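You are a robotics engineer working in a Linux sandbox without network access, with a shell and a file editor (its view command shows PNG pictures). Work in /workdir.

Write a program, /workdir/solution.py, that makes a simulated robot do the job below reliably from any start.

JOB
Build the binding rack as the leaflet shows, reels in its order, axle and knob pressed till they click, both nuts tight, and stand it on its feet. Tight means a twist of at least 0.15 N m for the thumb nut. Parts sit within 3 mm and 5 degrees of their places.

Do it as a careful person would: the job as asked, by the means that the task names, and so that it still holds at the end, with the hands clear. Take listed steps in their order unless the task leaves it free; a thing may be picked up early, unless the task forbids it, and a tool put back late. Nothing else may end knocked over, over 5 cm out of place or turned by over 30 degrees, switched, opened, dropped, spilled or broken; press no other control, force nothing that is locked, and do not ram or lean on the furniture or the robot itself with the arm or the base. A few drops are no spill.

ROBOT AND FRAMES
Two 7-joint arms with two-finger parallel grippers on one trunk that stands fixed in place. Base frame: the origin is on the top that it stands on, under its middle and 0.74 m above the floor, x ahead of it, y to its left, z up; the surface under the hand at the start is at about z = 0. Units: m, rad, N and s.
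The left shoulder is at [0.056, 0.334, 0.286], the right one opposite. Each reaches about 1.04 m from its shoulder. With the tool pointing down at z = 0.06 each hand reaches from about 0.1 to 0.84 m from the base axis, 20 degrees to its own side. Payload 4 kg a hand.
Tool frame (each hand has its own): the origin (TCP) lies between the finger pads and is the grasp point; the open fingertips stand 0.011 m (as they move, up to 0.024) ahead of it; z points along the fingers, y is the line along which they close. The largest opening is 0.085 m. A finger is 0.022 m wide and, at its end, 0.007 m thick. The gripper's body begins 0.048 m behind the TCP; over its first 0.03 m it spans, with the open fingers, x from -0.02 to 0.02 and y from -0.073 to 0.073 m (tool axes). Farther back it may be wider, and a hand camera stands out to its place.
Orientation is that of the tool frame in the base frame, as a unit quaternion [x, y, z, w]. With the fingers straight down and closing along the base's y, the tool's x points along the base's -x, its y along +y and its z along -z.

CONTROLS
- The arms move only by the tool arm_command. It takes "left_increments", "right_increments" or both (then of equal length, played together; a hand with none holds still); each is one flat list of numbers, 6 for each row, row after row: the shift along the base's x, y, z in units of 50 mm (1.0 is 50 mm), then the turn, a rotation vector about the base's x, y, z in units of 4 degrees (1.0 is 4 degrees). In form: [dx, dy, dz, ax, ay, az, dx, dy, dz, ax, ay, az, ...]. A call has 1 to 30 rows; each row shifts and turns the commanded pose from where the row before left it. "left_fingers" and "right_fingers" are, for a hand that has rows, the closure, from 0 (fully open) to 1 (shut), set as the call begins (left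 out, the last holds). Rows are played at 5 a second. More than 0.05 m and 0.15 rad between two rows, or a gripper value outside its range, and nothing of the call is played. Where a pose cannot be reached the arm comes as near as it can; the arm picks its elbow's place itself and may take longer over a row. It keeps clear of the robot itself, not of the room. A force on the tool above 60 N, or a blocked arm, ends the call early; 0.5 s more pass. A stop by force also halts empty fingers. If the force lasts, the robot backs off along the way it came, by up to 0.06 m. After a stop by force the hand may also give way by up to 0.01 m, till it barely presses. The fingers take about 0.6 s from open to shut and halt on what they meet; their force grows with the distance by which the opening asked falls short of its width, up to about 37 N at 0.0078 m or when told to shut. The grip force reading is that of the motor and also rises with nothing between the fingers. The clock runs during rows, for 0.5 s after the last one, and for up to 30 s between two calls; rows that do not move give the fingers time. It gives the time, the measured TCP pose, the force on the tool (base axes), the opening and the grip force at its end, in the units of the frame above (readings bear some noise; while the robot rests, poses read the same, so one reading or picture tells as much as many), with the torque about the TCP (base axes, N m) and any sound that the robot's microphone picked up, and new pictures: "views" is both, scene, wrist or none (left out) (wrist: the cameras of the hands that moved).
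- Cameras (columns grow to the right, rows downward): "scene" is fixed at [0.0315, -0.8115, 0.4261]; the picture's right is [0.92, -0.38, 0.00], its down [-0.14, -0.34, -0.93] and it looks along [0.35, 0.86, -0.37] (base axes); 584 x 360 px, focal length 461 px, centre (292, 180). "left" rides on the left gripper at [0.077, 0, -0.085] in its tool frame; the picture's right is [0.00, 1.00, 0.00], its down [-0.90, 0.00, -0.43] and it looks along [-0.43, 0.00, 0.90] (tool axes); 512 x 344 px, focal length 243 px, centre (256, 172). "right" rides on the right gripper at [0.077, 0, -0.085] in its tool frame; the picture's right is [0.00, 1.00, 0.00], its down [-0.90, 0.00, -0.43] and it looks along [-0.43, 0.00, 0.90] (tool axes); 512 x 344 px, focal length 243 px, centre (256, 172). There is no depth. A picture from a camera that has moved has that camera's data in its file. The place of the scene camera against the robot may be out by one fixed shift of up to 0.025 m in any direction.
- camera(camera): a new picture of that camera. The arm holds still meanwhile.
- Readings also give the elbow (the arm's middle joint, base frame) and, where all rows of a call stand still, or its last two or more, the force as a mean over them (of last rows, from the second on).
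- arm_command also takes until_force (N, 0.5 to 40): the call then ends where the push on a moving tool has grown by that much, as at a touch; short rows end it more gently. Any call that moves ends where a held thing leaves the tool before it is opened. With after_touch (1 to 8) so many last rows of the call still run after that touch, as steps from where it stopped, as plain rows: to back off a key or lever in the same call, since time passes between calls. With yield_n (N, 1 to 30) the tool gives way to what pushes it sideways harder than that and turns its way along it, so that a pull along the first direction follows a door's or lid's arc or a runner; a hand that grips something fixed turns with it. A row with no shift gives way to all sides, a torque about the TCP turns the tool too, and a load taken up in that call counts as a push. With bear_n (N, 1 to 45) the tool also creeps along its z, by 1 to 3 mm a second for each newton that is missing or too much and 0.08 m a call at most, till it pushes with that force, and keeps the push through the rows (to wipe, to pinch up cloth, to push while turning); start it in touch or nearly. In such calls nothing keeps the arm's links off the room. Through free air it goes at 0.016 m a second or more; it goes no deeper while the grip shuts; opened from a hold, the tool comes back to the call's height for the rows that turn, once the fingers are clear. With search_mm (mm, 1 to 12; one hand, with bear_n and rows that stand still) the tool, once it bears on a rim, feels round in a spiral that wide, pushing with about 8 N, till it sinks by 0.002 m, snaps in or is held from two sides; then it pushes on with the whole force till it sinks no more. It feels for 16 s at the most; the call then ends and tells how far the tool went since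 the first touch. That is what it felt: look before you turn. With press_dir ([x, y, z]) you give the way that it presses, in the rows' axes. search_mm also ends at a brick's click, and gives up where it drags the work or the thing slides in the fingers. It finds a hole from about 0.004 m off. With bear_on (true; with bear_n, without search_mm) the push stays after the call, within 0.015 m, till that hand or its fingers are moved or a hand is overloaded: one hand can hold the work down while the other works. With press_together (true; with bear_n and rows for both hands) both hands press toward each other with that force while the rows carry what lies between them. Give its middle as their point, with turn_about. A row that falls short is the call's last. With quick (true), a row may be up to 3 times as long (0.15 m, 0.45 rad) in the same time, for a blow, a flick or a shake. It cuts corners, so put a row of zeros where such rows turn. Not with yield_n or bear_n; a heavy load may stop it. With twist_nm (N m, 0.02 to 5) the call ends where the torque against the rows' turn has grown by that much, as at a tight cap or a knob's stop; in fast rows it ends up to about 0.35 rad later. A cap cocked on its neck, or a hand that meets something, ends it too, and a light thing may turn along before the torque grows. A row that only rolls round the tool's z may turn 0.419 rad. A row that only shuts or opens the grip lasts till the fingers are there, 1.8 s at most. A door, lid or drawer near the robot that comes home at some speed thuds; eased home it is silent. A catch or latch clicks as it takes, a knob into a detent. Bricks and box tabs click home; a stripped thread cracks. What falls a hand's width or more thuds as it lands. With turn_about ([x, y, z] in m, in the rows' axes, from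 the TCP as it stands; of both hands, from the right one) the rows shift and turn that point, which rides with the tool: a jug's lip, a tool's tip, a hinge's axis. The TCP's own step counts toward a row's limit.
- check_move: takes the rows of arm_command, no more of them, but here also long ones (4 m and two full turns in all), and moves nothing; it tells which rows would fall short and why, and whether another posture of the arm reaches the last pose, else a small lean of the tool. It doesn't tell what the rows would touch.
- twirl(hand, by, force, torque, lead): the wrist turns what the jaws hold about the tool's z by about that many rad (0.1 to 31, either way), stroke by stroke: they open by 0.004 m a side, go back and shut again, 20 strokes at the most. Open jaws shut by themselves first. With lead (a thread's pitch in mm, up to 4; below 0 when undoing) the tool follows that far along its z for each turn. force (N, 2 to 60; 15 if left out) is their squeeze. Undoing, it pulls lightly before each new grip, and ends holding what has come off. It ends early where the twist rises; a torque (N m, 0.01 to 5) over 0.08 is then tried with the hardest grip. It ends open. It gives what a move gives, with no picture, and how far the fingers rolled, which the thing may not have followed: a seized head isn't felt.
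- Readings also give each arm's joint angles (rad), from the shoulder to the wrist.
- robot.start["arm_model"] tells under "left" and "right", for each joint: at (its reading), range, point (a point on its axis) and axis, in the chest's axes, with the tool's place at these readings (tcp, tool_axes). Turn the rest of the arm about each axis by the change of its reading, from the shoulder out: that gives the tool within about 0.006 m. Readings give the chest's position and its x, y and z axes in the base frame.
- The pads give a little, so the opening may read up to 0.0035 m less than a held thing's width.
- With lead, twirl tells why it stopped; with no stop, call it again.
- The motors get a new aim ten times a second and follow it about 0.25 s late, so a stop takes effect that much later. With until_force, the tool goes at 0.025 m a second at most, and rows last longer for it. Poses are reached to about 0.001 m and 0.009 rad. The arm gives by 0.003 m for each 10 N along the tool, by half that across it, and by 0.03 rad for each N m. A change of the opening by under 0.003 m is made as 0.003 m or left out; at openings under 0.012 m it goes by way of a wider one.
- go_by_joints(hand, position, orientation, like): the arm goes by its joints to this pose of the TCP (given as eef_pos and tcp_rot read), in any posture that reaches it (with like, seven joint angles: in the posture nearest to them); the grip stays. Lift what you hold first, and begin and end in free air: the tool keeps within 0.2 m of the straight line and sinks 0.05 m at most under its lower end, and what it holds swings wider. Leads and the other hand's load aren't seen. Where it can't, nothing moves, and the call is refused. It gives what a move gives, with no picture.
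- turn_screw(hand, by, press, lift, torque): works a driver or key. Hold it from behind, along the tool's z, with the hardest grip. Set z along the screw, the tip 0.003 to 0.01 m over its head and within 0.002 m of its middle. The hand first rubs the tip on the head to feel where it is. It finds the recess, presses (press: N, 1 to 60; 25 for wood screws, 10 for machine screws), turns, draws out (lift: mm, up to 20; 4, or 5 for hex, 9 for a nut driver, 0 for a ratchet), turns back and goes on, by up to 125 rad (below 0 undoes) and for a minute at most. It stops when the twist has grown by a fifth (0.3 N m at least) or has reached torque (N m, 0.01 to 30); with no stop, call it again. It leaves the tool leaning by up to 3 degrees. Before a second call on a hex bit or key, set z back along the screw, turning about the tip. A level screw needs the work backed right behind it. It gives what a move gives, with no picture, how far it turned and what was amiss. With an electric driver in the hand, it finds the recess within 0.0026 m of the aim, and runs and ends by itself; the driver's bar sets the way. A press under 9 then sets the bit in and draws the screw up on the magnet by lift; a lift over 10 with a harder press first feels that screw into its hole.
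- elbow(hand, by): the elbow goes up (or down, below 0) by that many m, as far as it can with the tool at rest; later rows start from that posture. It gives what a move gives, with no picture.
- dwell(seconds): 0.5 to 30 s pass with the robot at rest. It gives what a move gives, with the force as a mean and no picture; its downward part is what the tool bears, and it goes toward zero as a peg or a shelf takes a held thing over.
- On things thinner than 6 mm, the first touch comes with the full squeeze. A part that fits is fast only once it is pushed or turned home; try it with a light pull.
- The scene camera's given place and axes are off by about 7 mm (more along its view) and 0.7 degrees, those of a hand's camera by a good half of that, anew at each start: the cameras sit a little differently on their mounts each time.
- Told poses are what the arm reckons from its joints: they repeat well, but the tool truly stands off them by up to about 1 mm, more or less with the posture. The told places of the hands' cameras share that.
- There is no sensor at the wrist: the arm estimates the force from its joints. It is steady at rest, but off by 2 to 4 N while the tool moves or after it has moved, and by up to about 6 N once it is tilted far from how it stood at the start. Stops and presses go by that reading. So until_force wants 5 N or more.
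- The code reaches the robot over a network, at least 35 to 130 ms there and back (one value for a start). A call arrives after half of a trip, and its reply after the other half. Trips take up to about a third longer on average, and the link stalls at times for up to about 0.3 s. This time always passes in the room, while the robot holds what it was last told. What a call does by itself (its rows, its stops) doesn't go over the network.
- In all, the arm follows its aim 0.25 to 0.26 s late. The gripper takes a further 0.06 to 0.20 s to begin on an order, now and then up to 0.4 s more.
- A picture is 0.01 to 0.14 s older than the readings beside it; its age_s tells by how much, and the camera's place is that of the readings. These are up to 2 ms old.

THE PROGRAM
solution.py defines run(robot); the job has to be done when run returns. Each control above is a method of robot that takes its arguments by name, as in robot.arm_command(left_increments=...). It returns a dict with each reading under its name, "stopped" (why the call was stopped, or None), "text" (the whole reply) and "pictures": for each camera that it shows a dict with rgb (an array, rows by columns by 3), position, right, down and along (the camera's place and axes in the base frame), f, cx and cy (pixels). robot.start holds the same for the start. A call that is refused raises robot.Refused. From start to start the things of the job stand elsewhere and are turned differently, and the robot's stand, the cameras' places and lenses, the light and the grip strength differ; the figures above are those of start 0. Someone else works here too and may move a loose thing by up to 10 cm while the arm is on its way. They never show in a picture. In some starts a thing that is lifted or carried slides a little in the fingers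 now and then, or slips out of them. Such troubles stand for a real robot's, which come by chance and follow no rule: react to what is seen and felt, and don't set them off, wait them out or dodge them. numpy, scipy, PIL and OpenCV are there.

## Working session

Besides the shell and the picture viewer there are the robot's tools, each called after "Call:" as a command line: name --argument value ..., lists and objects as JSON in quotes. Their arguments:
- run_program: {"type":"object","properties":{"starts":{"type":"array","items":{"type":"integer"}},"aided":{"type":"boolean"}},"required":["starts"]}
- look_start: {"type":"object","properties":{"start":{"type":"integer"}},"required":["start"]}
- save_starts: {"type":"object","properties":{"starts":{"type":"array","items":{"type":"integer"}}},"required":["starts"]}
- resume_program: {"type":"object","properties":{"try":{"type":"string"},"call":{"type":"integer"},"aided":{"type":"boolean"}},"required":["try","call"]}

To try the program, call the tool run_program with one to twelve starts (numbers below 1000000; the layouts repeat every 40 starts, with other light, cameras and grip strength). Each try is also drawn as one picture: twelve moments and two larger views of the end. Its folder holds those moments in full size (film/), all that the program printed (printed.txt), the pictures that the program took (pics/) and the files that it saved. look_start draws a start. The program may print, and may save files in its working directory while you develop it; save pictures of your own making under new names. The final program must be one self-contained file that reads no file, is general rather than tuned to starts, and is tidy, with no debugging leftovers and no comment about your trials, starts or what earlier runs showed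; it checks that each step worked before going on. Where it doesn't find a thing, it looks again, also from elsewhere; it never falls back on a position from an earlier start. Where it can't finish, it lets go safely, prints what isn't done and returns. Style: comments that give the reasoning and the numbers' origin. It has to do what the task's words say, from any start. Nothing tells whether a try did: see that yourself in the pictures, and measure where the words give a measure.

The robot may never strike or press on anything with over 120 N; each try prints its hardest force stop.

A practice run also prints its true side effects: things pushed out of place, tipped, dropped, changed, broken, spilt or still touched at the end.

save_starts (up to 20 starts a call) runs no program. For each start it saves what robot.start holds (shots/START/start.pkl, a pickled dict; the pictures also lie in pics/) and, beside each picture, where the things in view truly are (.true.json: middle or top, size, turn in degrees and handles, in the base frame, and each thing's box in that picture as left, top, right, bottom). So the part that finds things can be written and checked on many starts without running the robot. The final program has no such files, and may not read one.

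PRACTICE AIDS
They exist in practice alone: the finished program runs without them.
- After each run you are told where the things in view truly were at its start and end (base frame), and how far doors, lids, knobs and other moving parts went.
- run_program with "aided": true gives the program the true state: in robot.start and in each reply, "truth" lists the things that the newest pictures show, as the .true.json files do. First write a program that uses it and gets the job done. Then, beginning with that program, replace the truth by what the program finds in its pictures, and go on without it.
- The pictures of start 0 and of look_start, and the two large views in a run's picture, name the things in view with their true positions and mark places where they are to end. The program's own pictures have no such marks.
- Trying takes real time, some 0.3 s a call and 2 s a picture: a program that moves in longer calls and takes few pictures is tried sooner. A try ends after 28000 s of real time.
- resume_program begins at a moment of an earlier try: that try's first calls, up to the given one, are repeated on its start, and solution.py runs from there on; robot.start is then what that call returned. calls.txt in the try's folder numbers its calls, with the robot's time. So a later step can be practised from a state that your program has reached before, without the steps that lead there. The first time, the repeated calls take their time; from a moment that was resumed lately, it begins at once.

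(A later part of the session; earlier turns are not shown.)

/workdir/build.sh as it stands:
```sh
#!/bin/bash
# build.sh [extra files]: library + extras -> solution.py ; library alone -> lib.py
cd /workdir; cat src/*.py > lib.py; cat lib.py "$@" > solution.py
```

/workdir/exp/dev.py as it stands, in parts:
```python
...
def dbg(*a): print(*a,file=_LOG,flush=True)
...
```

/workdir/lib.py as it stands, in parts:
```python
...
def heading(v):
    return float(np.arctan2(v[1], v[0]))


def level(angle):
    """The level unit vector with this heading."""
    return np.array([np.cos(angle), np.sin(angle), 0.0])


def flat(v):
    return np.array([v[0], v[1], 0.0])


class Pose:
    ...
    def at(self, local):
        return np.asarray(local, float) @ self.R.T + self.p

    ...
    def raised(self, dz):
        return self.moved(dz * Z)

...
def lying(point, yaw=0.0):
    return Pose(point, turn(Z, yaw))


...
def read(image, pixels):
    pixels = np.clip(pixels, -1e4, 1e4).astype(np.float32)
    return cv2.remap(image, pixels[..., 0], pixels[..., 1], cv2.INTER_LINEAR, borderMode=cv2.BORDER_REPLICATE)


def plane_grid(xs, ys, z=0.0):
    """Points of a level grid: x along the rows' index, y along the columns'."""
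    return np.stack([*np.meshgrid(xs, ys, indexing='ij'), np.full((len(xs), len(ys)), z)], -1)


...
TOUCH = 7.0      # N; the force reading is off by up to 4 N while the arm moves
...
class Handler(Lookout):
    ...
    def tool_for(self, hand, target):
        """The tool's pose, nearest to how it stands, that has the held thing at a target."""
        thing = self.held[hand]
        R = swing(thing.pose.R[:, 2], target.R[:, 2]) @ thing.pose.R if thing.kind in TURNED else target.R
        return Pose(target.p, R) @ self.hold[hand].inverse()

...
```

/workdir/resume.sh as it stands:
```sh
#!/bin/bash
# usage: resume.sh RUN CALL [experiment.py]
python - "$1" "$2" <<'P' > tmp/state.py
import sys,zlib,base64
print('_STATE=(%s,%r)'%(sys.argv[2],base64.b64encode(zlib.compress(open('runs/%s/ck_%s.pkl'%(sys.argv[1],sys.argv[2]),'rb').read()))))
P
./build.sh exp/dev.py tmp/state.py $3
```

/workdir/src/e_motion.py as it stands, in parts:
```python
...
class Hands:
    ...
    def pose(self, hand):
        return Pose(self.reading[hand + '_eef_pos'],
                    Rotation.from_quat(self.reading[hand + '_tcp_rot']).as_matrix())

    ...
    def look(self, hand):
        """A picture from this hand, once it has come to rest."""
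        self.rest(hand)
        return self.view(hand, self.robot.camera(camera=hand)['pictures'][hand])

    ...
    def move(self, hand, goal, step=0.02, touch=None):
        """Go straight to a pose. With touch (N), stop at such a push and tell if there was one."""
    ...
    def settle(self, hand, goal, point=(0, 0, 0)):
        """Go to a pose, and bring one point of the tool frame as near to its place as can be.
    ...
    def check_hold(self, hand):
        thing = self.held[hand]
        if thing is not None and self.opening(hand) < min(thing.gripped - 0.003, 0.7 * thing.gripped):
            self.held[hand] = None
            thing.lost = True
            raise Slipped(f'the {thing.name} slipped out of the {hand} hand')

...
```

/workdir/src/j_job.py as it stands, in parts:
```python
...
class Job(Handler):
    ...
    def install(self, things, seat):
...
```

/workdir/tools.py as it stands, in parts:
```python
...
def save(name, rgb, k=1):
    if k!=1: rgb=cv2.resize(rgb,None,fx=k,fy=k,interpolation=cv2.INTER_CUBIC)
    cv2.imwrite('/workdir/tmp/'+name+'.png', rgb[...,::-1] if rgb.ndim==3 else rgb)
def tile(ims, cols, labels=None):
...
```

```bash
cd /workdir && cat src/h_look.py src/i_handle.py src/j_job.py exp/dev.py summ.py off.py mock.py
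```

```text
# ------------------------------------------------------------------- keeping track of things
# A tour of the bench: hand, the point looked at, and the camera's heading in degrees. The
# headings differ widely, which is what tells a camera's mount error from a thing's place.
# The right arm goes first, since the left one may stand close by a wall not yet seen.
TOUR = [('right', (0.42, 0.10), -90), ('right', (0.18, -0.15), 0), ('right', (0.30, -0.45), 90),
        ('right', (0.48, -0.25), -135), ('left', (0.33, 0.0), 90), ('left', (0.13, 0.22), 0),
        ('left', (0.48, 0.36), -90), ('left', (0.20, 0.50), -45)]
# In the fingers a thing can slide along the pads and turn between them, but little else.
IN_HAND = np.array([0.003, 0.0005, 0.003, 0.005, 0.05, 0.005])


class Lookout(Hands):
    """Finds the things of the job, and finds them again."""

    def __init__(self, robot):
        super().__init__(robot)
        self.order, self.homes = None, {}
        self.fixtures = np.vstack([MAST] + [arm.column for arm in self.arms.values()])

    def all(self, kind):
        return [thing for thing in self.things if thing.kind == kind]

    def look_at(self, hand, point, side, distance=0.52):
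        """A view of a point on the bench from about this heading, or None if out of reach."""
        point = np.append(np.minimum(point[:2], self.corner - 0.12), 0)
        sides = side + np.radians([0, 20, -20, 40, -40, 70, -70])
        options = [(cost + 8 * more, poses, tag) for more in (0, 0.06)
                   for cost, poses, tag in self.view_options(point, distance + more, sides, (0.0, 0.25))]
        return self.look(hand) if self.reach(self.ways(hand, options)) else None

    def survey(self):
        """Find the walls and all things, read the leaflet, and calibrate the cameras."""
        views = [self.view(hand, self.robot.start['pictures'][hand]) for hand in HANDS]
        for shift in ((0, 0), (-0.06, 0.06), (0.06, -0.06)):
            for hand, point, side in TOUR:
                self.corner = np.array([old if new is None else new
                                        for old, new in zip(self.corner, find_corner(views))])
                view = self.look_at(hand, np.add(point, shift), np.radians(side) + 8 * shift[0])
                views += [view] if view else []
            self.things = identify(views, self.corner, self.fixtures) or []
            self.order = self.things and read_leaflet(views, self.all('leaflet')[0])
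            if self.order:
                break
            # Something may have been moved meanwhile, so the next tour counts alone.
            views = views[-1:]
        else:
            raise Trouble('not all parts were found, or the leaflet could not be read')
        self.floor = 0.0
        self.find_homes()

    def find_homes(self):
        """Each hand waits high up on its own side, as far out as the wall allows."""
        for hand, sign in zip(HANDS, (1, -1)):
            options = [(10 * k / 8, [Pose(self.arms[hand].shoulder * (1, 1, 0) + 0.25 * level(a) + 0.45 * Z,
                                          tool_axes(a))], None)
                       for k, a in enumerate(sign * np.radians(np.arange(45, -46, -15)))]
            self.homes[hand] = self.ways(hand, options, others=np.zeros((0, 4)))[0]

    def at_home(self, hand):
        """The arm's spheres when it is out of the other one's way."""
        return self.arms[hand].body(self.homes[hand].q, self.opening(hand))

    def go_home(self, hand):
        if np.abs(self.joints(hand) - self.homes[hand].q).max() > 0.3 and not self.reach([self.homes[hand]]):
            raise Trouble(f'the {hand} arm found no way back')

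    def measure(self, view, thing):
        """Correct the pose of a thing that stands on the bench; False if it is not there."""
        return refit(view, thing, self.things)

    def measure_hold(self, view, hand):
        """Correct the pose of the held thing in the fingers; False if it does not show."""
        thing, tool = self.held[hand], self.pose(hand)
        found = refit(view, thing, [], IN_HAND, tool)
        self.hold[hand] = tool.inverse() @ thing.pose
        return found


# ----------------------------------------------------------------------- taking and placing
# How far above a thing's underside the fingertips end.
GRIP_LOW = {'spacer': 0.0018, 'reel': 0.005, 'sleeve': 0.060, 'nut': 0.003, 'knob': 0.005,
            'axle': 0.143, 'frame': 0.0025, 'cheek': 0.0025}
SPARE_OPENING = 0.014
TOUCH = 7.0      # N; the force reading is off by up to 4 N while the arm moves


class Grip:
    """One way for the fingers to hold a thing: the tool's pose in the thing's own frame.

    The upright through point runs through the middle of the pads' square ends.
    """

    def __init__(self, kind, lean, point=(0, 0, 0), side=0.0, width=None, low=None):
        self.lean, self.width = lean, width or 2 * TURNED[kind][0]
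        R = tool_axes(side, lean)
        height = (low or GRIP_LOW[kind]) + FINGER_HALF * (np.cos(lean) + abs(np.sin(lean)))
        self.pose = Pose(point + height * Z - R[:, 2] * (finger_reach(self.width) - FINGER_HALF), R)
        self.opening = self.width + SPARE_OPENING


def grips(kind, leans):
    """Round parts are taken across; a cheek across its stem, or across one end of its bar."""
    if kind in TURNED:
        return [Grip(kind, lean) for lean in np.radians(leans)]
    stem = [((0, -0.035 if kind == 'cheek' else -0.010, 0), side, 2 * STEM_HALF) for side in (90, -90)]
    bar = [((x, RODS[0, 1], 0), side, BAR_TOP - FOOT) for x in (-0.038, 0.038) for side in (0, 180)]
    return [Grip(kind, lean, point, np.radians(side), width) for lean in np.radians(leans)
            for point, side, width in stem + bar * (kind == 'cheek')]


def spins(kind):
    """The turns about its axis that leave a thing as it is."""
    return [lying(0 * Z, yaw) for yaw in np.radians(np.arange(0, 360, 15) if kind in TURNED else [0])]


def backward(tool):
    """The level part of the way from the fingers to the wrist."""
    return flat(-tool.R[:, 2])


class Handler(Lookout):
    """Takes things up and puts them down, looking before each touch."""

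    def take_ways(self, hand, thing, grip, others=None):
        """Ways through a pose to look from, one just over the thing, and the grip."""
        options = []
        for spin in spins(thing.kind):
            at = thing.pose @ spin @ grip.pose
            near = at.raised(0.045)
            options.append((0, [near.moved(0.085 * Z + 0.05 * backward(at)), near, at], grip))
            if thing.carrier is None and abs(grip.lean) > 0.5:
                # Under something, or close by it, the hand comes in at a slant.
                near = at.moved(0.012 * Z)
                options.append((0.6, [near.moved(-0.12 * at.R[:, 2]), near, at], grip))
        return self.ways(hand, options, opening=grip.opening, load=(thing, grip.pose.inverse()),
                         mate=thing.carrier, others=self.at_home(other(hand)) if others is None else others)

    def put_ways(self, hand, thing, grip, targets, rise, mate=None, others=None, hold=None):
        """Ways down to one of the (cost, pose) targets from rise above it, and a pose to look from."""
        hold = hold or grip.pose.inverse()
        options = []
        for (cost, target), spin in itertools.product(targets, spins(thing.kind)):
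            at = target @ spin @ hold.inverse()
            near = at.raised(rise + 0.012)
            for more, back in ((0, 0.12), (0.5, 0.03)):
                options.append((cost + more, [near.moved(0.025 * Z + back * backward(at)), near, at], target))
        return self.ways(hand, options, opening=grip.opening, load=(thing, hold), mate=mate,
                         others=self.at_home(other(hand)) if others is None else others)

    def take(self, thing, ways):
        """Take a thing by the best of these ways, and lift it to that way's first pose."""
        hand, grip = ways[0].hand, ways[0].tag
        self.set_opening(hand, grip.opening)
        way = self.reach(ways)
        if not way:
            raise Trouble(f'no free way leads to the {thing.name}')
        expected = thing.pose
        for stage in (1, 2):
            if not self.measure(self.look(hand), thing):
                thing.lost = True
                raise Trouble(f'the {thing.name} is no longer where it was')
            start, near, at = (thing.pose @ expected.inverse() @ pose for pose in way.poses)
            self.move(hand, near if stage == 1 else at.raised(0.012))
        if self.move(hand, at, step=0.004, touch=TOUCH + 3):
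            self.move(hand, start)
            raise Trouble(f'the fingers met something beside the {thing.name}')
        self.settle(hand, at)
        self.set_opening(hand, 0)
        if abs(self.opening(hand) - grip.width) > 0.003:
            self.set_opening(hand, grip.opening)
            self.move(hand, near)
            thing.lost = True
            raise Trouble(f'the fingers did not close on the {thing.name}')
        thing.put_on(None, at @ grip.pose.inverse())
        thing.gripped = self.opening(hand)
        self.held[hand], self.hold[hand] = thing, self.pose(hand).inverse() @ thing.pose
        self.move(hand, near, step=0.012)
        self.move(hand, start)
        return hand, grip

    def tool_for(self, hand, target):
        """The tool's pose, nearest to how it stands, that has the held thing at a target."""
        thing = self.held[hand]
        R = swing(thing.pose.R[:, 2], target.R[:, 2]) @ thing.pose.R if thing.kind in TURNED else target.R
        return Pose(target.p, R) @ self.hold[hand].inverse()

    def let_go(self, hand, carrier=None, seat=None):
        thing = self.held[hand]
        self.held[hand] = None
        self.set_opening(hand, thing.gripped + SPARE_OPENING)
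        thing.put_on(carrier, seat or lying(flat(thing.pose.p), thing.pose.yaw))


# ---------------------------------------------------------------------------------- the job
# Seats on the frame. The axle's collar ends 3 mm over the board; a spacer and a reel add 40 mm.
AXLE_SEAT = Pose((BOARD - AXLE_STUB) * Z)
SPACER_SEATS = [Pose((BOARD + COLLAR_H + 0.04 * k) * Z) for k in range(5)]
REEL_SEATS = [seat.raised(TURNED['spacer'][1]) for seat in SPACER_SEATS[:4]]
SLEEVE_SEATS = [Pose(rod + (BOARD + k * TURNED['sleeve'][1]) * Z) for k in (0, 1) for rod in RODS]
CHEEK_SEAT = Pose((BOARD + 2 * TURNED['sleeve'][1]) * Z)
NUT_SEATS = [Pose(rod + CHEEK_SEAT.p + BOARD * Z) for rod in RODS]
KNOB_SEAT = CHEEK_SEAT.raised(BOARD)
STACK = [('spacer', SPACER_SEATS[0])] + [
    step for k in range(4) for step in (('reel', REEL_SEATS[k]), ('spacer', SPACER_SEATS[k + 1]))]
STEPS = ([('axle', AXLE_SEAT)] + STACK + [('sleeve', seat) for seat in SLEEVE_SEATS]
         + [('cheek', CHEEK_SEAT)] + [('nut', seat) for seat in NUT_SEATS] + [('knob', KNOB_SEAT)])
# At 38 degrees the wrist clears the shaft while the camera, underneath, still clears the bench.
LEANS = {'spacer': (38, 0), 'reel': (38, 0), 'sleeve': (38, 0), 'cheek': (0, 25, -25)}
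HOPS = [0 * Z] + [0.002 * level(a) for a in np.radians(np.arange(0, 360, 60))]


def rise(kind, seat):
    """How far over its seat a part meets what it goes onto."""
    return AXLE_STUB if kind == 'axle' else TIP_Z - seat.p[2]


class Job(Handler):
    @property
    def frame(self):
        return self.all('frame')[0]

    def seat_ways(self, hand, thing, grip, seat, **options):
        return self.put_ways(hand, thing, grip, [(0, self.frame.pose @ seat)], rise(thing.kind, seat),
                             mate=self.frame, **options)

    def fetch(self, things, seat):
        """Take the handiest of these things, in a grip that also serves for its seat."""
        kind, plans = things[0].kind, []
        for hand, grip in itertools.product(HANDS, grips(kind, LEANS.get(kind, (0,)))):
            for put in self.seat_ways(hand, things[0], grip, seat)[:1]:
                for thing in things:
                    ways = self.take_ways(hand, thing, grip)
                    plans += [(put.cost + way.cost + abs(grip.lean), thing, ways) for way in ways[:1]]
        if not plans:
            raise Trouble(f'the {things[0].name} cannot be taken as its seat requires')
        _, thing, ways = min(plans, key=lambda plan: plan[0])
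        self.go_home(other(ways[0].hand))
        return self.take(thing, ways)

    def lower(self, hand, grip, seat):
        """Bring the held part down onto its shaft; gives how far over its seat it stopped."""
        thing = self.held[hand]
        way = self.reach(self.seat_ways(hand, thing, grip, seat, hold=self.hold[hand], others=self.body(other(hand))))
        if not way:
            raise Trouble(f'no free way leads to the seat of the {thing.name}')
        view = self.look(hand)
        self.measure_hold(view, hand)
        if not self.measure(view, self.frame):
            raise Trouble('the frame is no longer where it was')
        target, height = self.frame.pose @ seat, rise(thing.kind, seat)
        self.move(hand, self.tool_for(hand, target).raised(height + 0.012))
        for hop in HOPS:
            at = self.tool_for(hand, target.moved(hop))
            self.settle(hand, at.raised(height + 0.005), self.hold[hand].p)
            self.look(hand)
            self.move(hand, self.pose(hand).raised(-height - 0.007), step=0.005, touch=TOUCH)
            short = thing.pose.p[2] - target.p[2]
            dbg('SHORT', thing.name, hop, short, height)
            if short < height - 0.005 or thing.kind == 'nut':
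                break
            self.move(hand, self.pose(hand).raised(0.006))
        return way, short

    def install(self, things, seat):
        hand, grip = self.fetch(things, seat)
        thing = self.held[hand]
        way, short = self.lower(hand, grip, seat)
        if thing.kind == 'axle':
            dbg('press', self.press(hand))
        elif thing.kind in ('knob', 'nut'):
            ckpt(self, 'on tip', hand=hand, way=way, seat=seat)
            raise Trouble('stop')
        elif short > 0.003:
            raise Trouble('stuck')
        self.look(hand)
        self.let_go(hand, self.frame, seat)
        self.move(hand, self.pose(hand).raised(way.poses[1].p[2] - self.pose(hand).p[2]), step=0.012)
        if thing.kind != 'nut':
            self.move(hand, way.poses[0])
        view = self.look(hand)
        self.measure(view, self.frame)
        dbg('support', support([view], thing, self.things))

    def build(self):
        for kind, seat in STEPS[len(self.frame.riders):]:
            colour = self.order[sum(t.kind == 'reel' for t in self.frame.riders)] if kind == 'reel' else None
            self.install([t for t in self.all(kind) if t.carrier is not self.frame and t.colour == colour], seat)


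def run(robot):
    job = Job(robot)
    job.survey()
    job.build()


# ---- development harness
import pickle as _pk, time as _tm
np.set_printoptions(precision=4, suppress=True, linewidth=170)
_LOG=open('dev.txt','w'); _VIEWS=open('views.pkl','wb'); _N=[0]; _T0=_tm.time()
def dbg(*a): print(*a,file=_LOG,flush=True)
_call=Hands.call
def _call2(self,control,**k):
    _N[0]+=1
    try: st=_call(self,control,**k)
    except Exception as e: dbg(_N[0],'REFUSED',control,e); raise
    h=k.get('hand') or ('left' if 'left_increments' in k else 'right'); o=self.reading
    ex=[l[:150] for l in o['text'].split('\n') if not l.startswith(('left_','right_','chest','t:','left joints','right joints'))]
    n=len(k.get(h+'_increments',[]))//6
    ex=[e for e in ex if e]
    if n==1 and len(k)==1 and not ex: return st
    dbg(' ',_N[0],'t%.0f'%o['t'],control[:5],h[0],n or '',{a:(round(b,2) if isinstance(b,float) else b) for a,b in k.items() if a not in('hand','position','orientation','like') and 'incr' not in a} or '',np.array(o[h+'_eef_pos']),'F',np.array(o[h+'_ft_force']),'w',o[h+'_gripper_width'],('dq %.2f'%np.abs(np.array(k['like'])-self.joints(h)).max()) if 'like' in k else '',ex or '')
    return st
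Hands.call=_call2
_vinit=View.__init__
def _vinit2(self,picture,mount,tool,opening,parts):
    _vinit(self,picture,mount,tool,opening,parts)
    import sys; f=sys._getframe(1); st=[]
    while f and len(st)<5: st.append(f.f_code.co_name); f=f.f_back
    hand=sys._getframe(1).f_locals.get('hand'); H=sys._getframe(1).f_locals.get('self')
    things=[(t.kind,t.name,t.pose.p,t.pose.R,t.lost) for t in getattr(H,'things',[])]
    self.n=_N[0]
    _pk.dump(dict(n=_N[0],hand=hand,stack=st,picture=picture,mount=mount.copy(),p=tool.p,R=tool.R,opening=opening,parts=parts,things=things,truth=getattr(getattr(H,'robot',None),'_truth',None)),_VIEWS); _VIEWS.flush()
View.__init__=_vinit2
class _Robot:
    def __init__(s,r): s._r=r; s._truth=r.start.get('truth')
    def __getattr__(s,a): return getattr(s._r,a)
    def camera(s,**k):
        _N[0]+=1; o=s._r.camera(**k); s._truth=o.get('truth'); return o
    def check_move(s,**k):
        _N[0]+=1; return s._r.check_move(**k)
def _true(H,thing):
    K={'frame':'rack frame','spacer':'spacer ring','reel':'binding reel','sleeve':'rail sleeve','cheek':'end cheek','axle':'reel axle','nut':'thumb nut','knob':'axle knob','holder':'rail holder'}
    m=thing.middle.copy()
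    if thing.kind=='frame': m[2]=0.107
    c=[t for t in getattr(H.robot,'_truth',None) or [] if t['name']==K[thing.kind]]
    if not c: return ''
    t=min(c,key=lambda t:np.linalg.norm(t['centre']-m))
    return 'est-true %s tilt %s'%(((m-t['centre'])*1000).round(1),t.get('tilt'))+(' dyaw %.1f'%np.degrees(wrap(thing.pose.yaw-np.radians(t['yaw']))) if thing.kind in BOARDS else '')
_last=[]
_fit=fit
def fit(*a,**k):
    _last.append(_fit(*a,**k)); return _last[-1]
def _wrap(name,get):
    f=getattr(Lookout,name)
    def g(self,view,x,*a,**k):
        t=get(self,x); p=t.pose; _last.clear(); r=f(self,view,x,*a,**k)
        dbg('   ',name,'v%d'%view.n,t.name,r,' '.join('%d/%.2f'%l[0] for l in _last),'moved',((t.middle-(p@t.pose.inverse()).at(t.middle))*1000).round(1),'turn',np.degrees(to_rotvec(t.pose.R@p.R.T)).round(1),_true(self,t)); return r
    setattr(Lookout,name,g)
_wrap('measure',lambda s,x:x); _wrap('measure_hold',lambda s,x:s.held[x])
_take=Handler.take
def _take2(self,thing,ways,*a,**k):
    w=ways[0]; dbg('== take',thing.name,thing.pose.p,w.hand,'lean %.0f'%np.degrees(w.tag.lean),'side %.0f'%np.degrees(heading(w.poses[-1].R[:,0])),'cost %.2f'%w.cost)
    return _take(self,thing,ways,*a,**k)
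Handler.take=_take2
import io as _io, base64 as _b64, zlib as _zl, types as _ty, traceback as _tb
class _P(_pk.Pickler):
    def persistent_id(s,o):
        if isinstance(o,(type,_ty.FunctionType)) and globals().get(o.__name__) is o and o.__module__==Pose.__module__: return o.__name__
class _U(_pk.Unpickler):
    def persistent_load(s,n): return globals()[n]
def ckpt(job,label='',**extra):
    d={k:v for k,v in job.__dict__.items() if k not in('robot',)}
    d['reading']={k:v for k,v in job.reading.items() if k not in('pictures','truth')}
    with open('ck_%d.pkl'%_N[0],'wb') as f: _P(f).dump((d,extra))
    dbg('## ckpt',_N[0],label)
def _ck(cls,name):
    if not hasattr(cls,name): return
    f=getattr(cls,name)
    def g(self,*a,**k):
        ckpt(self,name,a=a); return f(self,*a,**k)
    setattr(cls,name,g)
for _n in ('install','lower','tighten','stand_up','press_home'): _ck(Job,_n)
_STATE=None
def experiment(job,extra): job.build()
_run=run
def run(robot):
    _pk.dump({k:v for k,v in robot.start.items() if k!='pictures'},open('start.pkl','wb'))
    try:
        if _STATE:
            d,extra=_U(_io.BytesIO(_zl.decompress(_b64.b64decode(_STATE[1])))).load(); _N[0]=_STATE[0]
            job=Job.__new__(Job); job.__dict__.update(d); job.robot=_Robot(robot)
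            experiment(job,extra)
        else: _run(_Robot(robot))
    except Exception: dbg(_tb.format_exc(limit=-3)); print('EXC',_tb.format_exc().splitlines()[-1])
    finally: dbg('real %.0f s, cpu %.0f s'%(_tm.time()-_T0,_tm.process_time()))
import sys,glob,re
for d in sorted(glob.glob('/workdir/runs/%s_*'%sys.argv[1])):
    L=open(d+'/dev.txt').read().splitlines(); out=[]
    for l in L:
        if l.startswith('== take'):
            m=re.match(r'== take (.*?) \[.*\] (\w)\w+ lean (\S+)',l); out.append(' %s:%s%s'%(m[1].replace(' reel',''),m[2],'' if m[3] in('0','38') else '/'+m[3]))
        elif l.startswith('SHORT'): out.append('.')
        elif 'measure' in l and ' False ' in l: out.append('<%s F v%s>'%(l.split()[0][7:],l.split()[1][1:]))
        elif 'REFUSED' in l: out.append('<ref>')
        elif 'thud' in l: out.append('<thud %s>'%l.split()[0])
        elif l.startswith(('!!','press')): out.append(' {'+l.strip('! ')[:90]+'}')
        elif l.startswith(('<run','real')) or 'Error' in l[:20]: out.append(' | '+l[:110])
    print(d.split('/')[-1],''.join(out))
import sys; sys.path.insert(0,'/workdir')
from tools import *
from lib import *
import lib, time
np.set_printoptions(precision=4,suppress=True,linewidth=170)
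def views_of(d, calibrated=False):
    mounts={h:np.zeros(6) for h in HANDS}; V=[]
    D=dumps(d+'/views.pkl')
    for i,r in enumerate(D):
        h=r['hand'] or HANDS[i%2]
        v=View(r['picture'],r['mount'] if calibrated else mounts[h],Pose(r['p'],r['R']),r['opening'],r['parts']); v.hand=h; v.rec=r; V.append(v)
    return V,mounts
SURV={int(d.split('start')[1]):d for d in sorted(glob.glob('/workdir/runs/009_*')+glob.glob('/workdir/runs/010_*'))}
KIND={'rack frame':'frame','spacer ring':'spacer','binding reel':'reel','rail sleeve':'sleeve','end cheek':'cheek','reel axle':'axle','thumb nut':'nut','axle knob':'knob'}
def true_things(tr):
    T=[]
    for t in tr:
        k=KIND.get(t['name'])
        if not k: continue
        P=lying([*t['centre'][:2],t['foot_top_z'][0]],np.radians(t['yaw']))
        if k in('frame','cheek'): P=P@Pose((0,0.033,0))
        T.append(Thing(k,P))
    return T
def draw(v,things,k=3,crop=None,scene=None):
    im=cv2.resize(v.rgb,None,fx=k,fy=k,interpolation=cv2.INTER_CUBIC)
    for t in things:
        if t.kind=='leaflet': p=t.balls()[:,:3]; s=v.sees(p)
        else:
            p=t.outline(v.camera.p)[0]
            s=v.sees(p,np.vstack([o.balls() for o in (scene or things) if o is not t and o is not t.carrier]+[np.zeros((0,4))]))
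        for u,ok in zip((v.project(p)+0.5)*k-0.5,s):
            if abs(u).max()<5000: cv2.circle(im,(int(round(u[0])),int(round(u[1]))),1,(0,255,0) if ok else (255,0,0),-1)
    return im
import mock
def world(s,cls):
    c,T=pickle.load(open('/workdir/tmp/worlds.pkl','rb'))[s]
    J=cls(mock.Mock(lib,s)); J.corner=c; J.floor=0.0
    J.things=[Thing(k,Pose(p,R),col) for k,col,p,R in T]
    h=J.all('holder')[0]
    for t in J.all('axle')+J.all('sleeve'): t.put_on(h,h.pose.inverse()@t.pose)
    J.order=list(REEL_HUES)
    J.find_homes()
    return J
import io
class _U(pickle.Unpickler):
    def persistent_load(s,n): return getattr(lib,n)
def job_at(run,n):
    d,extra=_U(open('/workdir/runs/%s/ck_%d.pkl'%(run,n),'rb')).load()
    J=Job.__new__(Job); J.__dict__.update(d); s=int(run.split('start')[1])
    M=mock.Mock(lib,s%40); M.arms=J.arms; M.o=dict(J.reading); M.q={h:J.joints(h) for h in HANDS}; M.o['stopped']=None; M.o['text']=''; J.robot=M
    return J,extra
"""Kinematic stand-in for the robot, for dry runs of the planner."""
import sys, numpy as np, pickle, os
sys.path.insert(0,'/workdir')
from tools import load
from scipy.spatial.transform import Rotation
class Mock:
    class Refused(Exception): pass
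    def __init__(s,S,n):
        s.S=S; s.start=load(n); s.arms={h:S.Arm(s.start,h) for h in S.HANDS}; s.o=dict(s.start); s.o['text']=''
        s.q={h:np.array(s.start[h+'_joint angles']) for h in S.HANDS}
    def rd(s):
        s.o=dict(s.o)
        for h in s.q:
            _,_,p,R=s.arms[h].forward(s.q[h]); s.o[h+'_eef_pos']=list(p.round(4)); s.o[h+'_tcp_rot']=Rotation.from_matrix(R).as_quat(); s.o[h+'_joint angles']=s.q[h]
        return s.o
    def go_by_joints(s,hand,position,orientation,like):
        s.o['t']+=0.8+np.abs(s.q[hand]-like).max()/0.35; s.q[hand]=np.array(like); return s.rd()
    def arm_command(s,**k):
        for h in s.q:
            if h+'_fingers' in k: s.o[h+'_gripper_width']=0.085*(1-k[h+'_fingers'])
            _,_,p,R=s.arms[h].forward(s.q[h])
            for r in np.reshape(k.get(h+'_increments',[]),(-1,6)):
                p=p+r[:3]*0.05; R=Rotation.from_rotvec(r[3:]*np.radians(4)).as_matrix()@R; s.o['t']+=0.2
                s.q[h]=s.arms[h].follow(s.q[h][None],p[None],R[None])[0][0]
        return s.rd()
    def camera(s,camera): return {'pictures':s.start['pictures']}
```

View /workdir/start0/pics/000_scene.png

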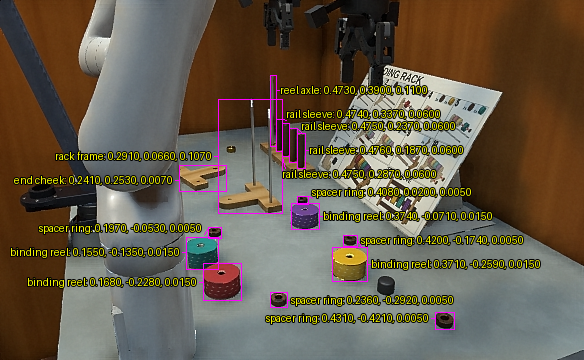

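```bash
cd /workdir && ls pics tmp | head -120; ls runs | head -80; cat tools.py py
```

```text
pics:

tmp:
a.png
a1.py
a2.py
a3.py
a4.py
a5.py
a6.py
a7.py
b.png
m
s0.png
s10.png
sc0.png
sc12.png
state.py
t1.py
t2.py
t3.py
t4.py
t5.py
t6.py
t7.py
t8.py
worlds.pkl
002_start1
004_start0
005_start0
006_start0
007_start0
008_start0
009_start0
009_start10
010_start1
010_start12
010_start13
010_start14
010_start17
010_start2
010_start22
010_start3
010_start4
010_start6
010_start7
010_start9
011_start0
012_start0
013_start0
014_start0
015_start0
016_start0
017_start0
017_start1
017_start14
017_start2
017_start3
017_start4
import pickle, json, numpy as np, cv2, glob, os
def load(s): return pickle.load(open(f'/workdir/shots/{s}/start.pkl','rb'))
def truth(s): return json.load(open(f'/workdir/shots/{s}/pics/000_scene.true.json'))['things']
def save(name, rgb, k=1):
    if k!=1: rgb=cv2.resize(rgb,None,fx=k,fy=k,interpolation=cv2.INTER_CUBIC)
    cv2.imwrite('/workdir/tmp/'+name+'.png', rgb[...,::-1] if rgb.ndim==3 else rgb)
def tile(ims, cols, labels=None):
    h=max(i.shape[0] for i in ims); w=max(i.shape[1] for i in ims)
    rows=(len(ims)+cols-1)//cols
    out=np.zeros((rows*h,cols*w,3),np.uint8)
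    for n,i in enumerate(ims):
        if i.ndim==2: i=np.dstack([i]*3)
        i=i.copy()
        if labels: cv2.putText(i,str(labels[n]),(4,18),0,0.6,(255,255,0),2)
        out[n//cols*h:n//cols*h+i.shape[0], n%cols*w:n%cols*w+i.shape[1]]=i
    return out
def ray(p,u,v): return p['along']+p['right']*(u-p['cx'])/p['f']+p['down']*(v-p['cy'])/p['f']
def onz(p,u,v,z): r=ray(p,u,v); return p['position']+r*(z-p['position'][2])/r[2]
def proj(p,X):
    d=np.asarray(X)-p['position']; z=d@p['along']
    return np.stack([p['cx']+p['f']*(d@p['right'])/z,p['cy']+p['f']*(d@p['down'])/z],-1)
def plane(p,o,a,b,w,h,res,grid=0.01):
    U,V=np.meshgrid(np.arange(-w/2,w/2,res),np.arange(h/2,-h/2,-res))
    X=np.asarray(o)+U[...,None]*np.asarray(a)+V[...,None]*np.asarray(b)
    uv=proj(p,X).astype(np.float32)
    im=cv2.remap(p['rgb'],uv[...,0],uv[...,1],cv2.INTER_CUBIC)
    if grid:
        ov=im.copy()
        for k in range(-30,31):
            c=(0,255,0) if k==0 else (0,255,255)
            x=int(round((k*grid+w/2)/res)); y=int(round((k*grid+h/2)/res))
            cv2.line(ov,(x,0),(x,im.shape[0]),c,1); cv2.line(ov,(0,y),(im.shape[1],y),c,1)
        im=cv2.addWeighted(im,0.75,ov,0.25,0)
    return im
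def dumps(path):
    out=[]
    with open(path,'rb') as f:
        while True:
            try: out.append(pickle.load(f))
            except EOFError: return out
#!/bin/bash
cd /workdir; PYTHONPATH=/workdir:$PYTHONPATH OMP_NUM_THREADS=1 OPENBLAS_NUM_THREADS=1 exec python "$@"
```

```bash
cd /workdir && ls runs/002_start1 runs/002_start1/pics runs/004_start0 runs/004_start0/pics tmp/m | head -100; cat exp/e1.py exp/e2.py
```

```text
runs/002_start1:
pics

runs/002_start1/pics:
000_left.json
000_left.png
000_right.json
000_right.png
000_scene.json
000_scene.png

runs/004_start0:
calls.txt
film
film.png
log.pkl
pics
printed.txt
solution.py

runs/004_start0/pics:
000_left.json
000_left.png
000_right.json
000_right.png
000_scene.json
000_scene.png
004_right.json
004_right.png
005_right.json
005_right.png
008_right.json
008_right.png
010_right.json
010_right.png
012_right.json
012_right.png
015_right.json
015_right.png
017_right.json
017_right.png
019_right.json
019_right.png
022_right.json
022_right.png
024_right.json
024_right.png
026_right.json
026_right.png

tmp/m:
dev.txt
dry.py
start.pkl
views.pkl
def run(robot):
    b=B(robot)
    b.go('left',[0.4,0.5,0.4])
    o=b.go('right',[0.40,0.0,0.40]); print(o['text'])
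    R=ry(D(-10))@DOWN
    b.lookat('right',[0.60,0.01,0.13],0.38,R,'all')
    o=robot.camera(camera='right'); print(o.keys(), o['text'])
    R=ry(D(-22))@DOWN
    for x,z in ((0.655,0.22),(0.615,0.15),(0.57,0.07)):
        for y in (0.13,0.01,-0.11):
            b.lookat('right',[x,y,z],0.185,R,'leaf')
    b.go('right',[0.42,-0.1,0.38])
def run(robot):
    b=B(robot)
    b.go('right',[0.40,-0.45,0.40])
    h='left'
    V=ry(D(25.5))@DOWN   # camera straight down
    b.go(h,[0.45,0.12,0.38])
    b.lookat(h,[0.655,0.09,0.20],0.15,ry(D(-32))@DOWN,'step2')
    b.go(h,[0.42,0.12,0.38],DOWN)
    b.lookat(h,[0.291,0.066,0.014],0.36,V,'frame top')
    b.lookat(h,[0.291,0.066,0.215],0.16,DOWN,'rod tops')
    b.go(h,[0.26,0.26,0.3],DOWN)
    b.lookat(h,[0.241,0.253,0.014],0.17,V,'cheek')
    b.go(h,[0.30,0.30,0.3],DOWN)
    b.go(h,[0.47,0.39,0.3],DOWN)
    b.lookat(h,[0.473,0.39,0.217],0.125,DOWN,'axle top')
    b.go(h,[0.40,0.5,0.3],DOWN)
    b.lookat(h,[0.47,0.40,0.10],0.22,rz(D(-30))@ry(D(-40))@DOWN,'axle side')
    b.go(h,[0.35,0.45,0.3],DOWN)
    b.lookat(h,[0.375,0.44,0.01],0.14,DOWN,'nut')
    b.go(h,[0.35,0.45,0.35],DOWN)
    b.go(h,[0.475,0.26,0.35],DOWN)
    b.lookat(h,[0.475,0.26,0.103],0.14,DOWN,'sleeves')
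    b.go(h,[0.475,0.26,0.35],DOWN)
    b.go(h,[0.40,-0.10,0.35],DOWN)
    b.lookat(h,[0.40,-0.12,0.02],0.16,DOWN,'reel')
    b.lookat(h,[0.40,-0.07,0.03],0.14,V,'reel top')
    b.go(h,[0.40,-0.10,0.35],DOWN)
    b.go(h,[0.40,0.35,0.35],DOWN)
    h='right'
    b.lookat(h,[0.40,-0.33,0.01],0.14,DOWN,'knob')
    b.go(h,[0.3,-0.2,0.3],DOWN)
    b.lookat(h,[0.291,0.066,0.11],0.25,rz(D(90))@ry(D(-45))@DOWN,'frame side')
```

```bash
cd /workdir && cat > tmp/lf.py <<'E'
from tools import *
fs=sorted(glob.glob('runs/004_start0/pics/0[01-2][0-9]_right.png'))
ims=[cv2.imread(f)[...,::-1] for f in fs if not f.endswith('000_right.png')]
print(len(ims))
save('a',tile(ims[5:],3),1.3)
save('b',tile(ims[2:5],3),1.3)
E
./py tmp/lf.py
```

```text
11
```

View /workdir/tmp/a.png

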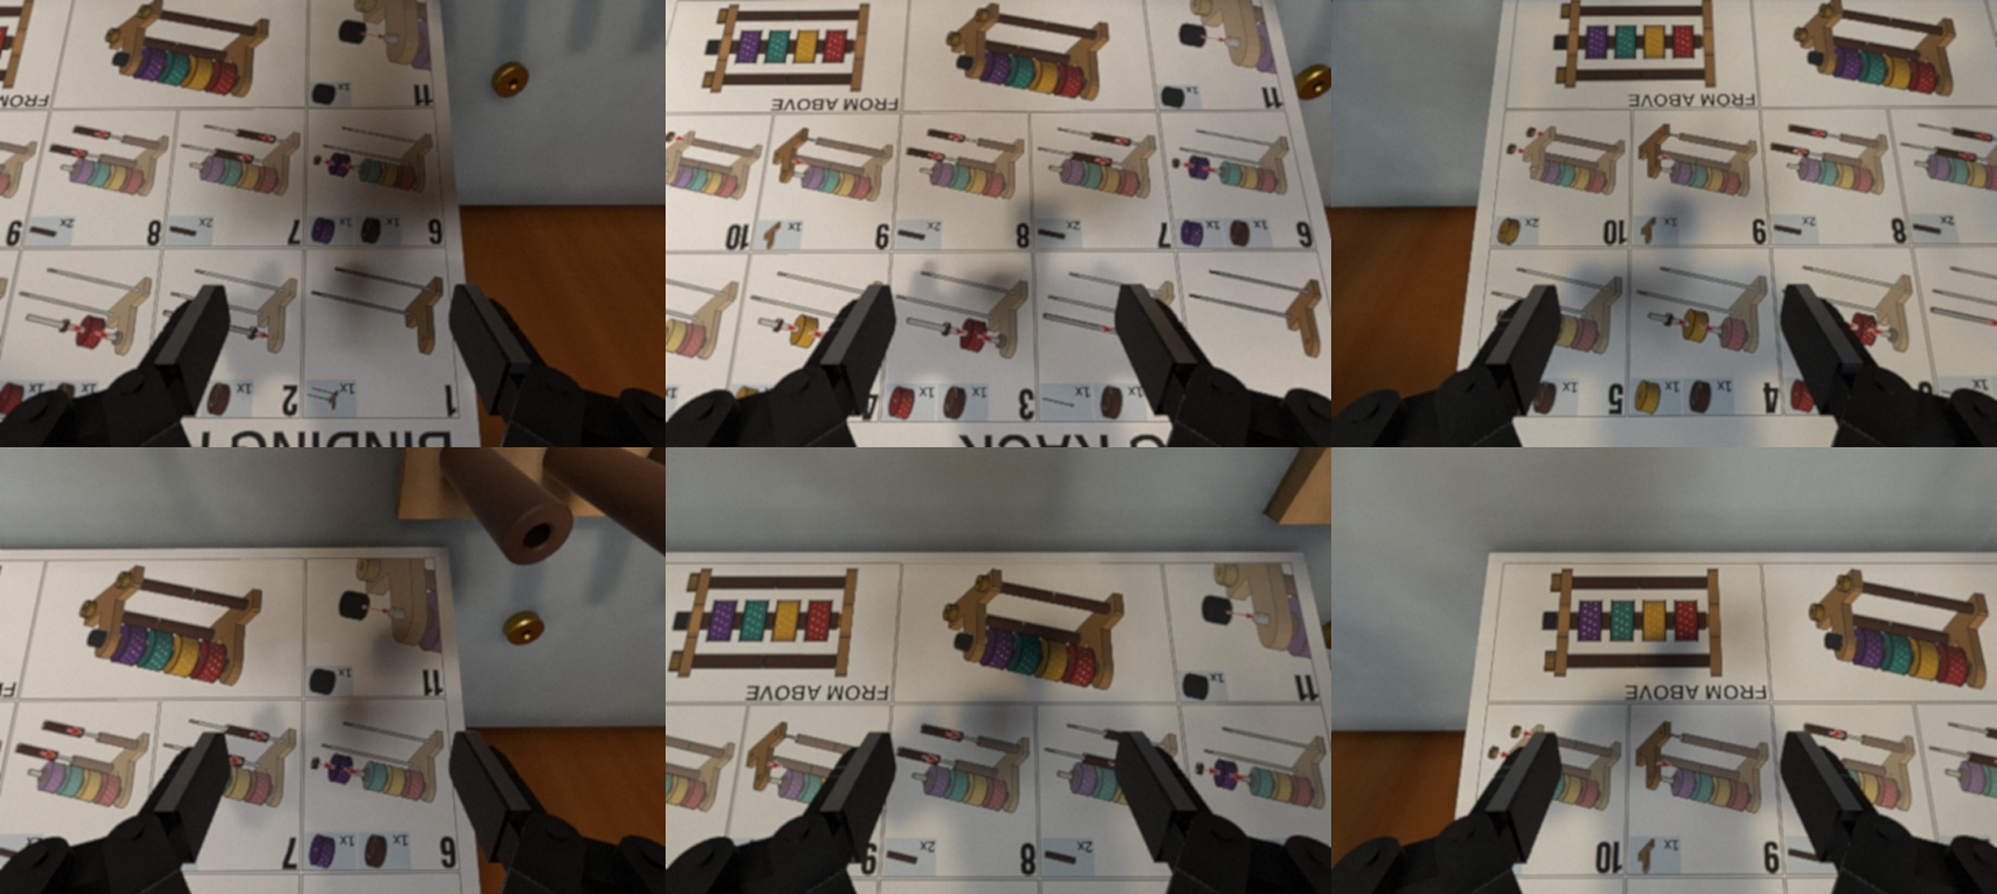

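```bash
cd /workdir && grep -n "ckpt" runs/017_start2/dev.txt | tail -6; tail -42 runs/017_start2/dev.txt | cut -c1-230; grep -n "" runs/017_start2/printed.txt | tail -30 | cut -c1-200
```

```text
378:## ckpt 466 lower
393:## ckpt 484 install
405:## ckpt 497 lower
426:## ckpt 526 install
440:## ckpt 543 lower
458:    ckpt(self,name,a=a); return f(self,*a,**k)
  524 t722 arm_c l 6  [0.3115 0.064  0.3378] F [ 2.8 -0.3 -1.6] w 0.0328  
    measure v526 frame True 10/0.80 10/0.60 9/0.67 moved [0.1 0.2 0. ] turn [ 0.  0. -0.] est-true [-1.4  0.3  0. ] tilt 0 dyaw 0.4
support 0.8727272727272727
## ckpt 526 install
== take sleeve [0.4185 0.4289 0.016 ] left lean 38 side -85 cost 0.19
  527 t727 go_by l   [0.4214 0.3897 0.232 ] F [ 4.8 -1.7 -3.2] w 0.0328 dq 0.02 
    measure v529 sleeve True 55/0.93 55/0.93 55/0.93 moved [-0.8  0.1 -0. ] turn [ 0.  0. -0.] est-true [-0.3 -0.1 -0.5] tilt 0
  530 t729 arm_c l 7  [0.4186 0.4211 0.1474] F [ 5.5 -1.5 -2.5] w 0.0328  
    measure v532 sleeve True 55/1.00 55/1.00 55/1.00 moved [ 0.2 -0.1 -0. ] turn [ 0.  0. -0.] est-true [-0.1 -0.2 -0.5] tilt 0
  533 t732 arm_c l 4  [0.4184 0.421  0.1138] F [ 4.2  1.  -2.5] w 0.0328  
  534 t733 arm_c l 5 {'until_force': 10.0} [0.4187 0.4199 0.1026] F [ 5.4  1.3 -2.4] w 0.0328  
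  535 t734 arm_c l 3  [0.4187 0.4199 0.1027] F [ 5.4  1.3 -2.3] w 0.0328  
  537 t736 arm_c l 2  [0.4189 0.4212 0.1015] F [ 5.1  0.9 -2.4] w 0.0328  
  539 t738 arm_c l 2  [0.4185 0.4201 0.1026] F [ 4.9  1.3 -3.1] w 0.0328  
  541 t740 arm_c l 1 {'left_fingers': 1.0} [0.4185 0.4201 0.1027] F [ 4.8  1.3 -2.8] w 0.0177  
  542 t742 arm_c l 6  [0.4183 0.4203 0.1472] F [ 4.1  0.3 -3. ] w 0.0177  
  543 t744 arm_c l 7  [0.4213 0.39   0.2321] F [ 3.5 -0.2 -4.4] w 0.0177  
## ckpt 543 lower
  544 t746 go_by l   [0.4235 0.1626 0.3374] F [ 4.   0.2 -3.8] w 0.0177 dq 0.03 
  545 t748 go_by l   [ 0.2924 -0.0269  0.3386] F [ 1.7  0.8 -1.7] w 0.0177 dq 0.02 
    measure_hold v547 sleeve True 38/0.87 41/0.90 41/0.83 moved [ 0.2  1.1 -0.5] turn [ 1.  -0.7  0. ] est-true [ 0.2  1.5 -0.9] tilt 1
    measure v547 frame True 51/0.88 51/0.92 51/0.92 moved [ 0.5 -0.   0. ] turn [ 0.  -0.  -0.2] est-true [-0.9  0.3  0. ] tilt 0 dyaw 0.2
  548 t751 arm_c l 6  [0.3468 0.0245 0.3149] F [ 1.  -0.6 -1.9] w 0.0177  
  549 t752 arm_c l 3  [0.3468 0.0247 0.3065] F [ 1.5 -0.2 -1.1] w 0.0177  
  553 t755 arm_c l 27 {'until_force': 7.0} [0.3467 0.0244 0.3015] F [ 0.9 -0.1 -0.8] w 0.0177  ["stopped in row 4 (left hand): the force on the tool changed by as much as was asked; the commanded pose now lies on the row's line, a
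SHORT sleeve [0. 0. 0.] 0.11309139713796898 0.114
  554 t756 arm_c l 3  [0.3467 0.0247 0.3072] F [ 1.  -0.2 -2.5] w 0.0177  
  555 t757 arm_c l 3  [0.3484 0.0244 0.3074] F [ 0.9  0.4 -2.5] w 0.0177  
  559 t761 arm_c l 27 {'until_force': 7.0} [0.3486 0.024  0.2834] F [ 2.2 -0.2 -0.3] w 0.0177  ["stopped in row 8 (left hand): the force on the tool changed by as much as was asked; the commanded pose now lies on the row's line, a
SHORT sleeve [0.002 0.    0.   ] 0.09500113307427832 0.114
Traceback (most recent call last):
  File "solution.py", line 1574, in build
    self.install([t for t in self.all(kind) if t.carrier is not self.frame and t.colour == colour], seat)
    ~~~~~~~~~~~~^^^^^^^^^^^^^^^^^^^^^^^^^^^^^^^^^^^^^^^^^^^^^^^^^^^^^^^^^^^^^^^^^^^^^^^^^^^^^^^^^^^^^^^^^
  File "solution.py", line 1657, in g
    ckpt(self,name,a=a); return f(self,*a,**k)
                                ~^^^^^^^^^^^^^
  File "solution.py", line 1561, in install
    raise Trouble('stuck')
<run_path>.Trouble: stuck

real 1220 s, cpu 18 s
1:EXC <run_path>.Trouble: stuck
```

```bash
cd /workdir && python - <<'E'
import re
s=open('src/j_job.py').read()
a=s.index("        self.move(hand, self.tool_for(hand, target).raised(height + 0.012))")
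b=s.index("    def install(self")
s=s[:a]+'''        self.move(hand, self.tool_for(hand, target).raised(height + 0.012))
        self.look(hand)
        self.settle(hand, self.tool_for(hand, target).raised(height + 0.005), self.hold[hand].p)
        self.look(hand)
        for _ in range(5):
            self.move(hand, self.pose(hand).raised(target.p[2] - thing.pose.p[2] - 0.002), step=0.005, touch=TOUCH)
            short = thing.pose.p[2] - target.p[2]
            dbg('SHORT', thing.name, short, height)
            if short < 0.003 or thing.kind in ('nut', 'knob') or thing.kind == 'axle' and short < height - 0.004:
                break
            on_top = short > height - 0.005
            if not self.feel_in(hand, (0.0016, 0.001, 0) if on_top else (0.0007, 0.0007, 0), 0.0008 if on_top else 0.0005):
                break
        return way, short

    def feel_in(self, hand, spread, catch, hops=24):
        """Hop the held part about on the rim that stopped it; tells whether it sank in.

        spread is the doubt about the hole's place, along and across the camera's heading,
        and catch how near to it a hop has to land. Each miss makes its surroundings less
        likely, and the next hop aims where most likelihood is left.
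        """
        thing, rim = self.held[hand], self.held[hand].pose.p
        steps = plane_grid(*[np.linspace(-3, 3, 31)] * 2).reshape(-1, 3)
        places = lying(rim, heading(self.pose(hand).R[:, 0])).at(steps * spread)
        odds = np.exp(-0.5 * (steps ** 2).sum(1))
        near = np.linalg.norm(places[:, None] - places, axis=2) < catch
        for hop in range(hops):
            odds[np.linalg.norm((places - thing.pose.p)[:, :2], axis=1) < catch] *= 0.1
            shift = flat(places[(near @ odds).argmax()] - thing.pose.p)
            # Aiming 2.5 mm under the rim presses on it with some 6 N.
            rows = [(0.004 if hop else 0.0015) * Z, shift + 0.002 * Z, 0 * Z, -0.004 * Z, -0.002 * Z, 0 * Z]
            stopped = self.rows(hand, np.pad(rows, ((0, 0), (0, 3))))
            self.check_hold(hand)
            dbg('HOP', (shift * 1000).round(1), ((thing.pose.p - rim) * 1000).round(1))
            if stopped or thing.pose.p[2] < rim[2] - 0.0014:
                return not stopped
        return False

'''+s[b:]
s=s.replace("HOPS = [0 * Z] + [0.002 * level(a) for a in np.radians(np.arange(0, 360, 60))]\n","")
open('src/j_job.py','w').write(s)
E
./resume.sh 017_start2 526
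```

```text
(no output)
```

Call:
resume_program --try "017_start2" --call 526 --aided true

```text
start 2: the program ran to its end; ended at 794 s after 54 calls; force stops 0; side effects: br cheek is still touched; picture: runs/018_start2/film.png
truly, at the start (base frame, m): rack frame middle [0.39, 0.083, 0.107], turned -87.0 degrees; spacer ring middle [0.471, -0.274, 0.005], turned 38.0 degrees; binding reel middle [0.221, -0.153, 0.015], turned 92.0 degrees; spacer ring middle [0.345, -0.116, 0.005], turned 119.0 degrees; binding reel middle [0.214, -0.072, 0.015], turned -110.0 degrees; spacer ring middle [0.484, 0.149, 0.005], turned 7.0 degrees; binding reel middle [0.306, -0.248, 0.015], turned -67.0 degrees; spacer ring middle [0.127, -0.198, 0.005], turned -21.0 degrees; binding reel middle [0.388, -0.256, 0.015], turned 0.0 degrees; spacer ring middle [0.447, -0.173, 0.005], turned 167.0 degrees; rail sleeve middle [0.419, 0.429, 0.06], turned -100.0 degrees; rail sleeve middle [0.41, 0.38, 0.06], turned -100.0 degrees; rail sleeve middle [0.401, 0.33, 0.06], turned -100.0 degrees; rail sleeve middle [0.392, 0.281, 0.06], turned -100.0 degrees; end cheek middle [0.181, 0.111, 0.007], turned -86.0 degrees; reel axle middle [0.429, 0.481, 0.11], turned -100.0 degrees
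truly, at the end (base frame, m): rack frame middle [0.395, 0.082, 0.107], turned -91.0 degrees; binding reel middle [0.428, 0.081, 0.042], turned -74.0 degrees; binding reel middle [0.428, 0.081, 0.082], turned -154.0 degrees; binding reel middle [0.428, 0.081, 0.122], turned -127.0 degrees; binding reel middle [0.428, 0.081, 0.161], turned -1.0 degrees; rail sleeve middle [0.352, 0.03, 0.145], turned -157.0 degrees; rail sleeve middle [0.355, 0.135, 0.145], turned -141.0 degrees; rail sleeve middle [0.352, 0.03, 0.058], turned 156.0 degrees; rail sleeve middle [0.355, 0.135, 0.058], turned 6.0 degrees; end cheek middle [0.392, 0.032, 0.259], turned -90.0 degrees; thumb nut middle [0.316, 0.248, 0.007], turned 114.0 degrees; axle knob middle [0.456, -0.029, 0.01], turned 110.0 degrees; rack leaflet middle [0.628, 0.027, 0.133], turned -90.0 degrees; rail holder middle [0.41, 0.382, 0.02], turned -101.0 degrees; thread box middle [0.21, -0.61, 0.015], turned -2.0 degrees
EXC <run_path>.Trouble: the frame is no longer where it was
```

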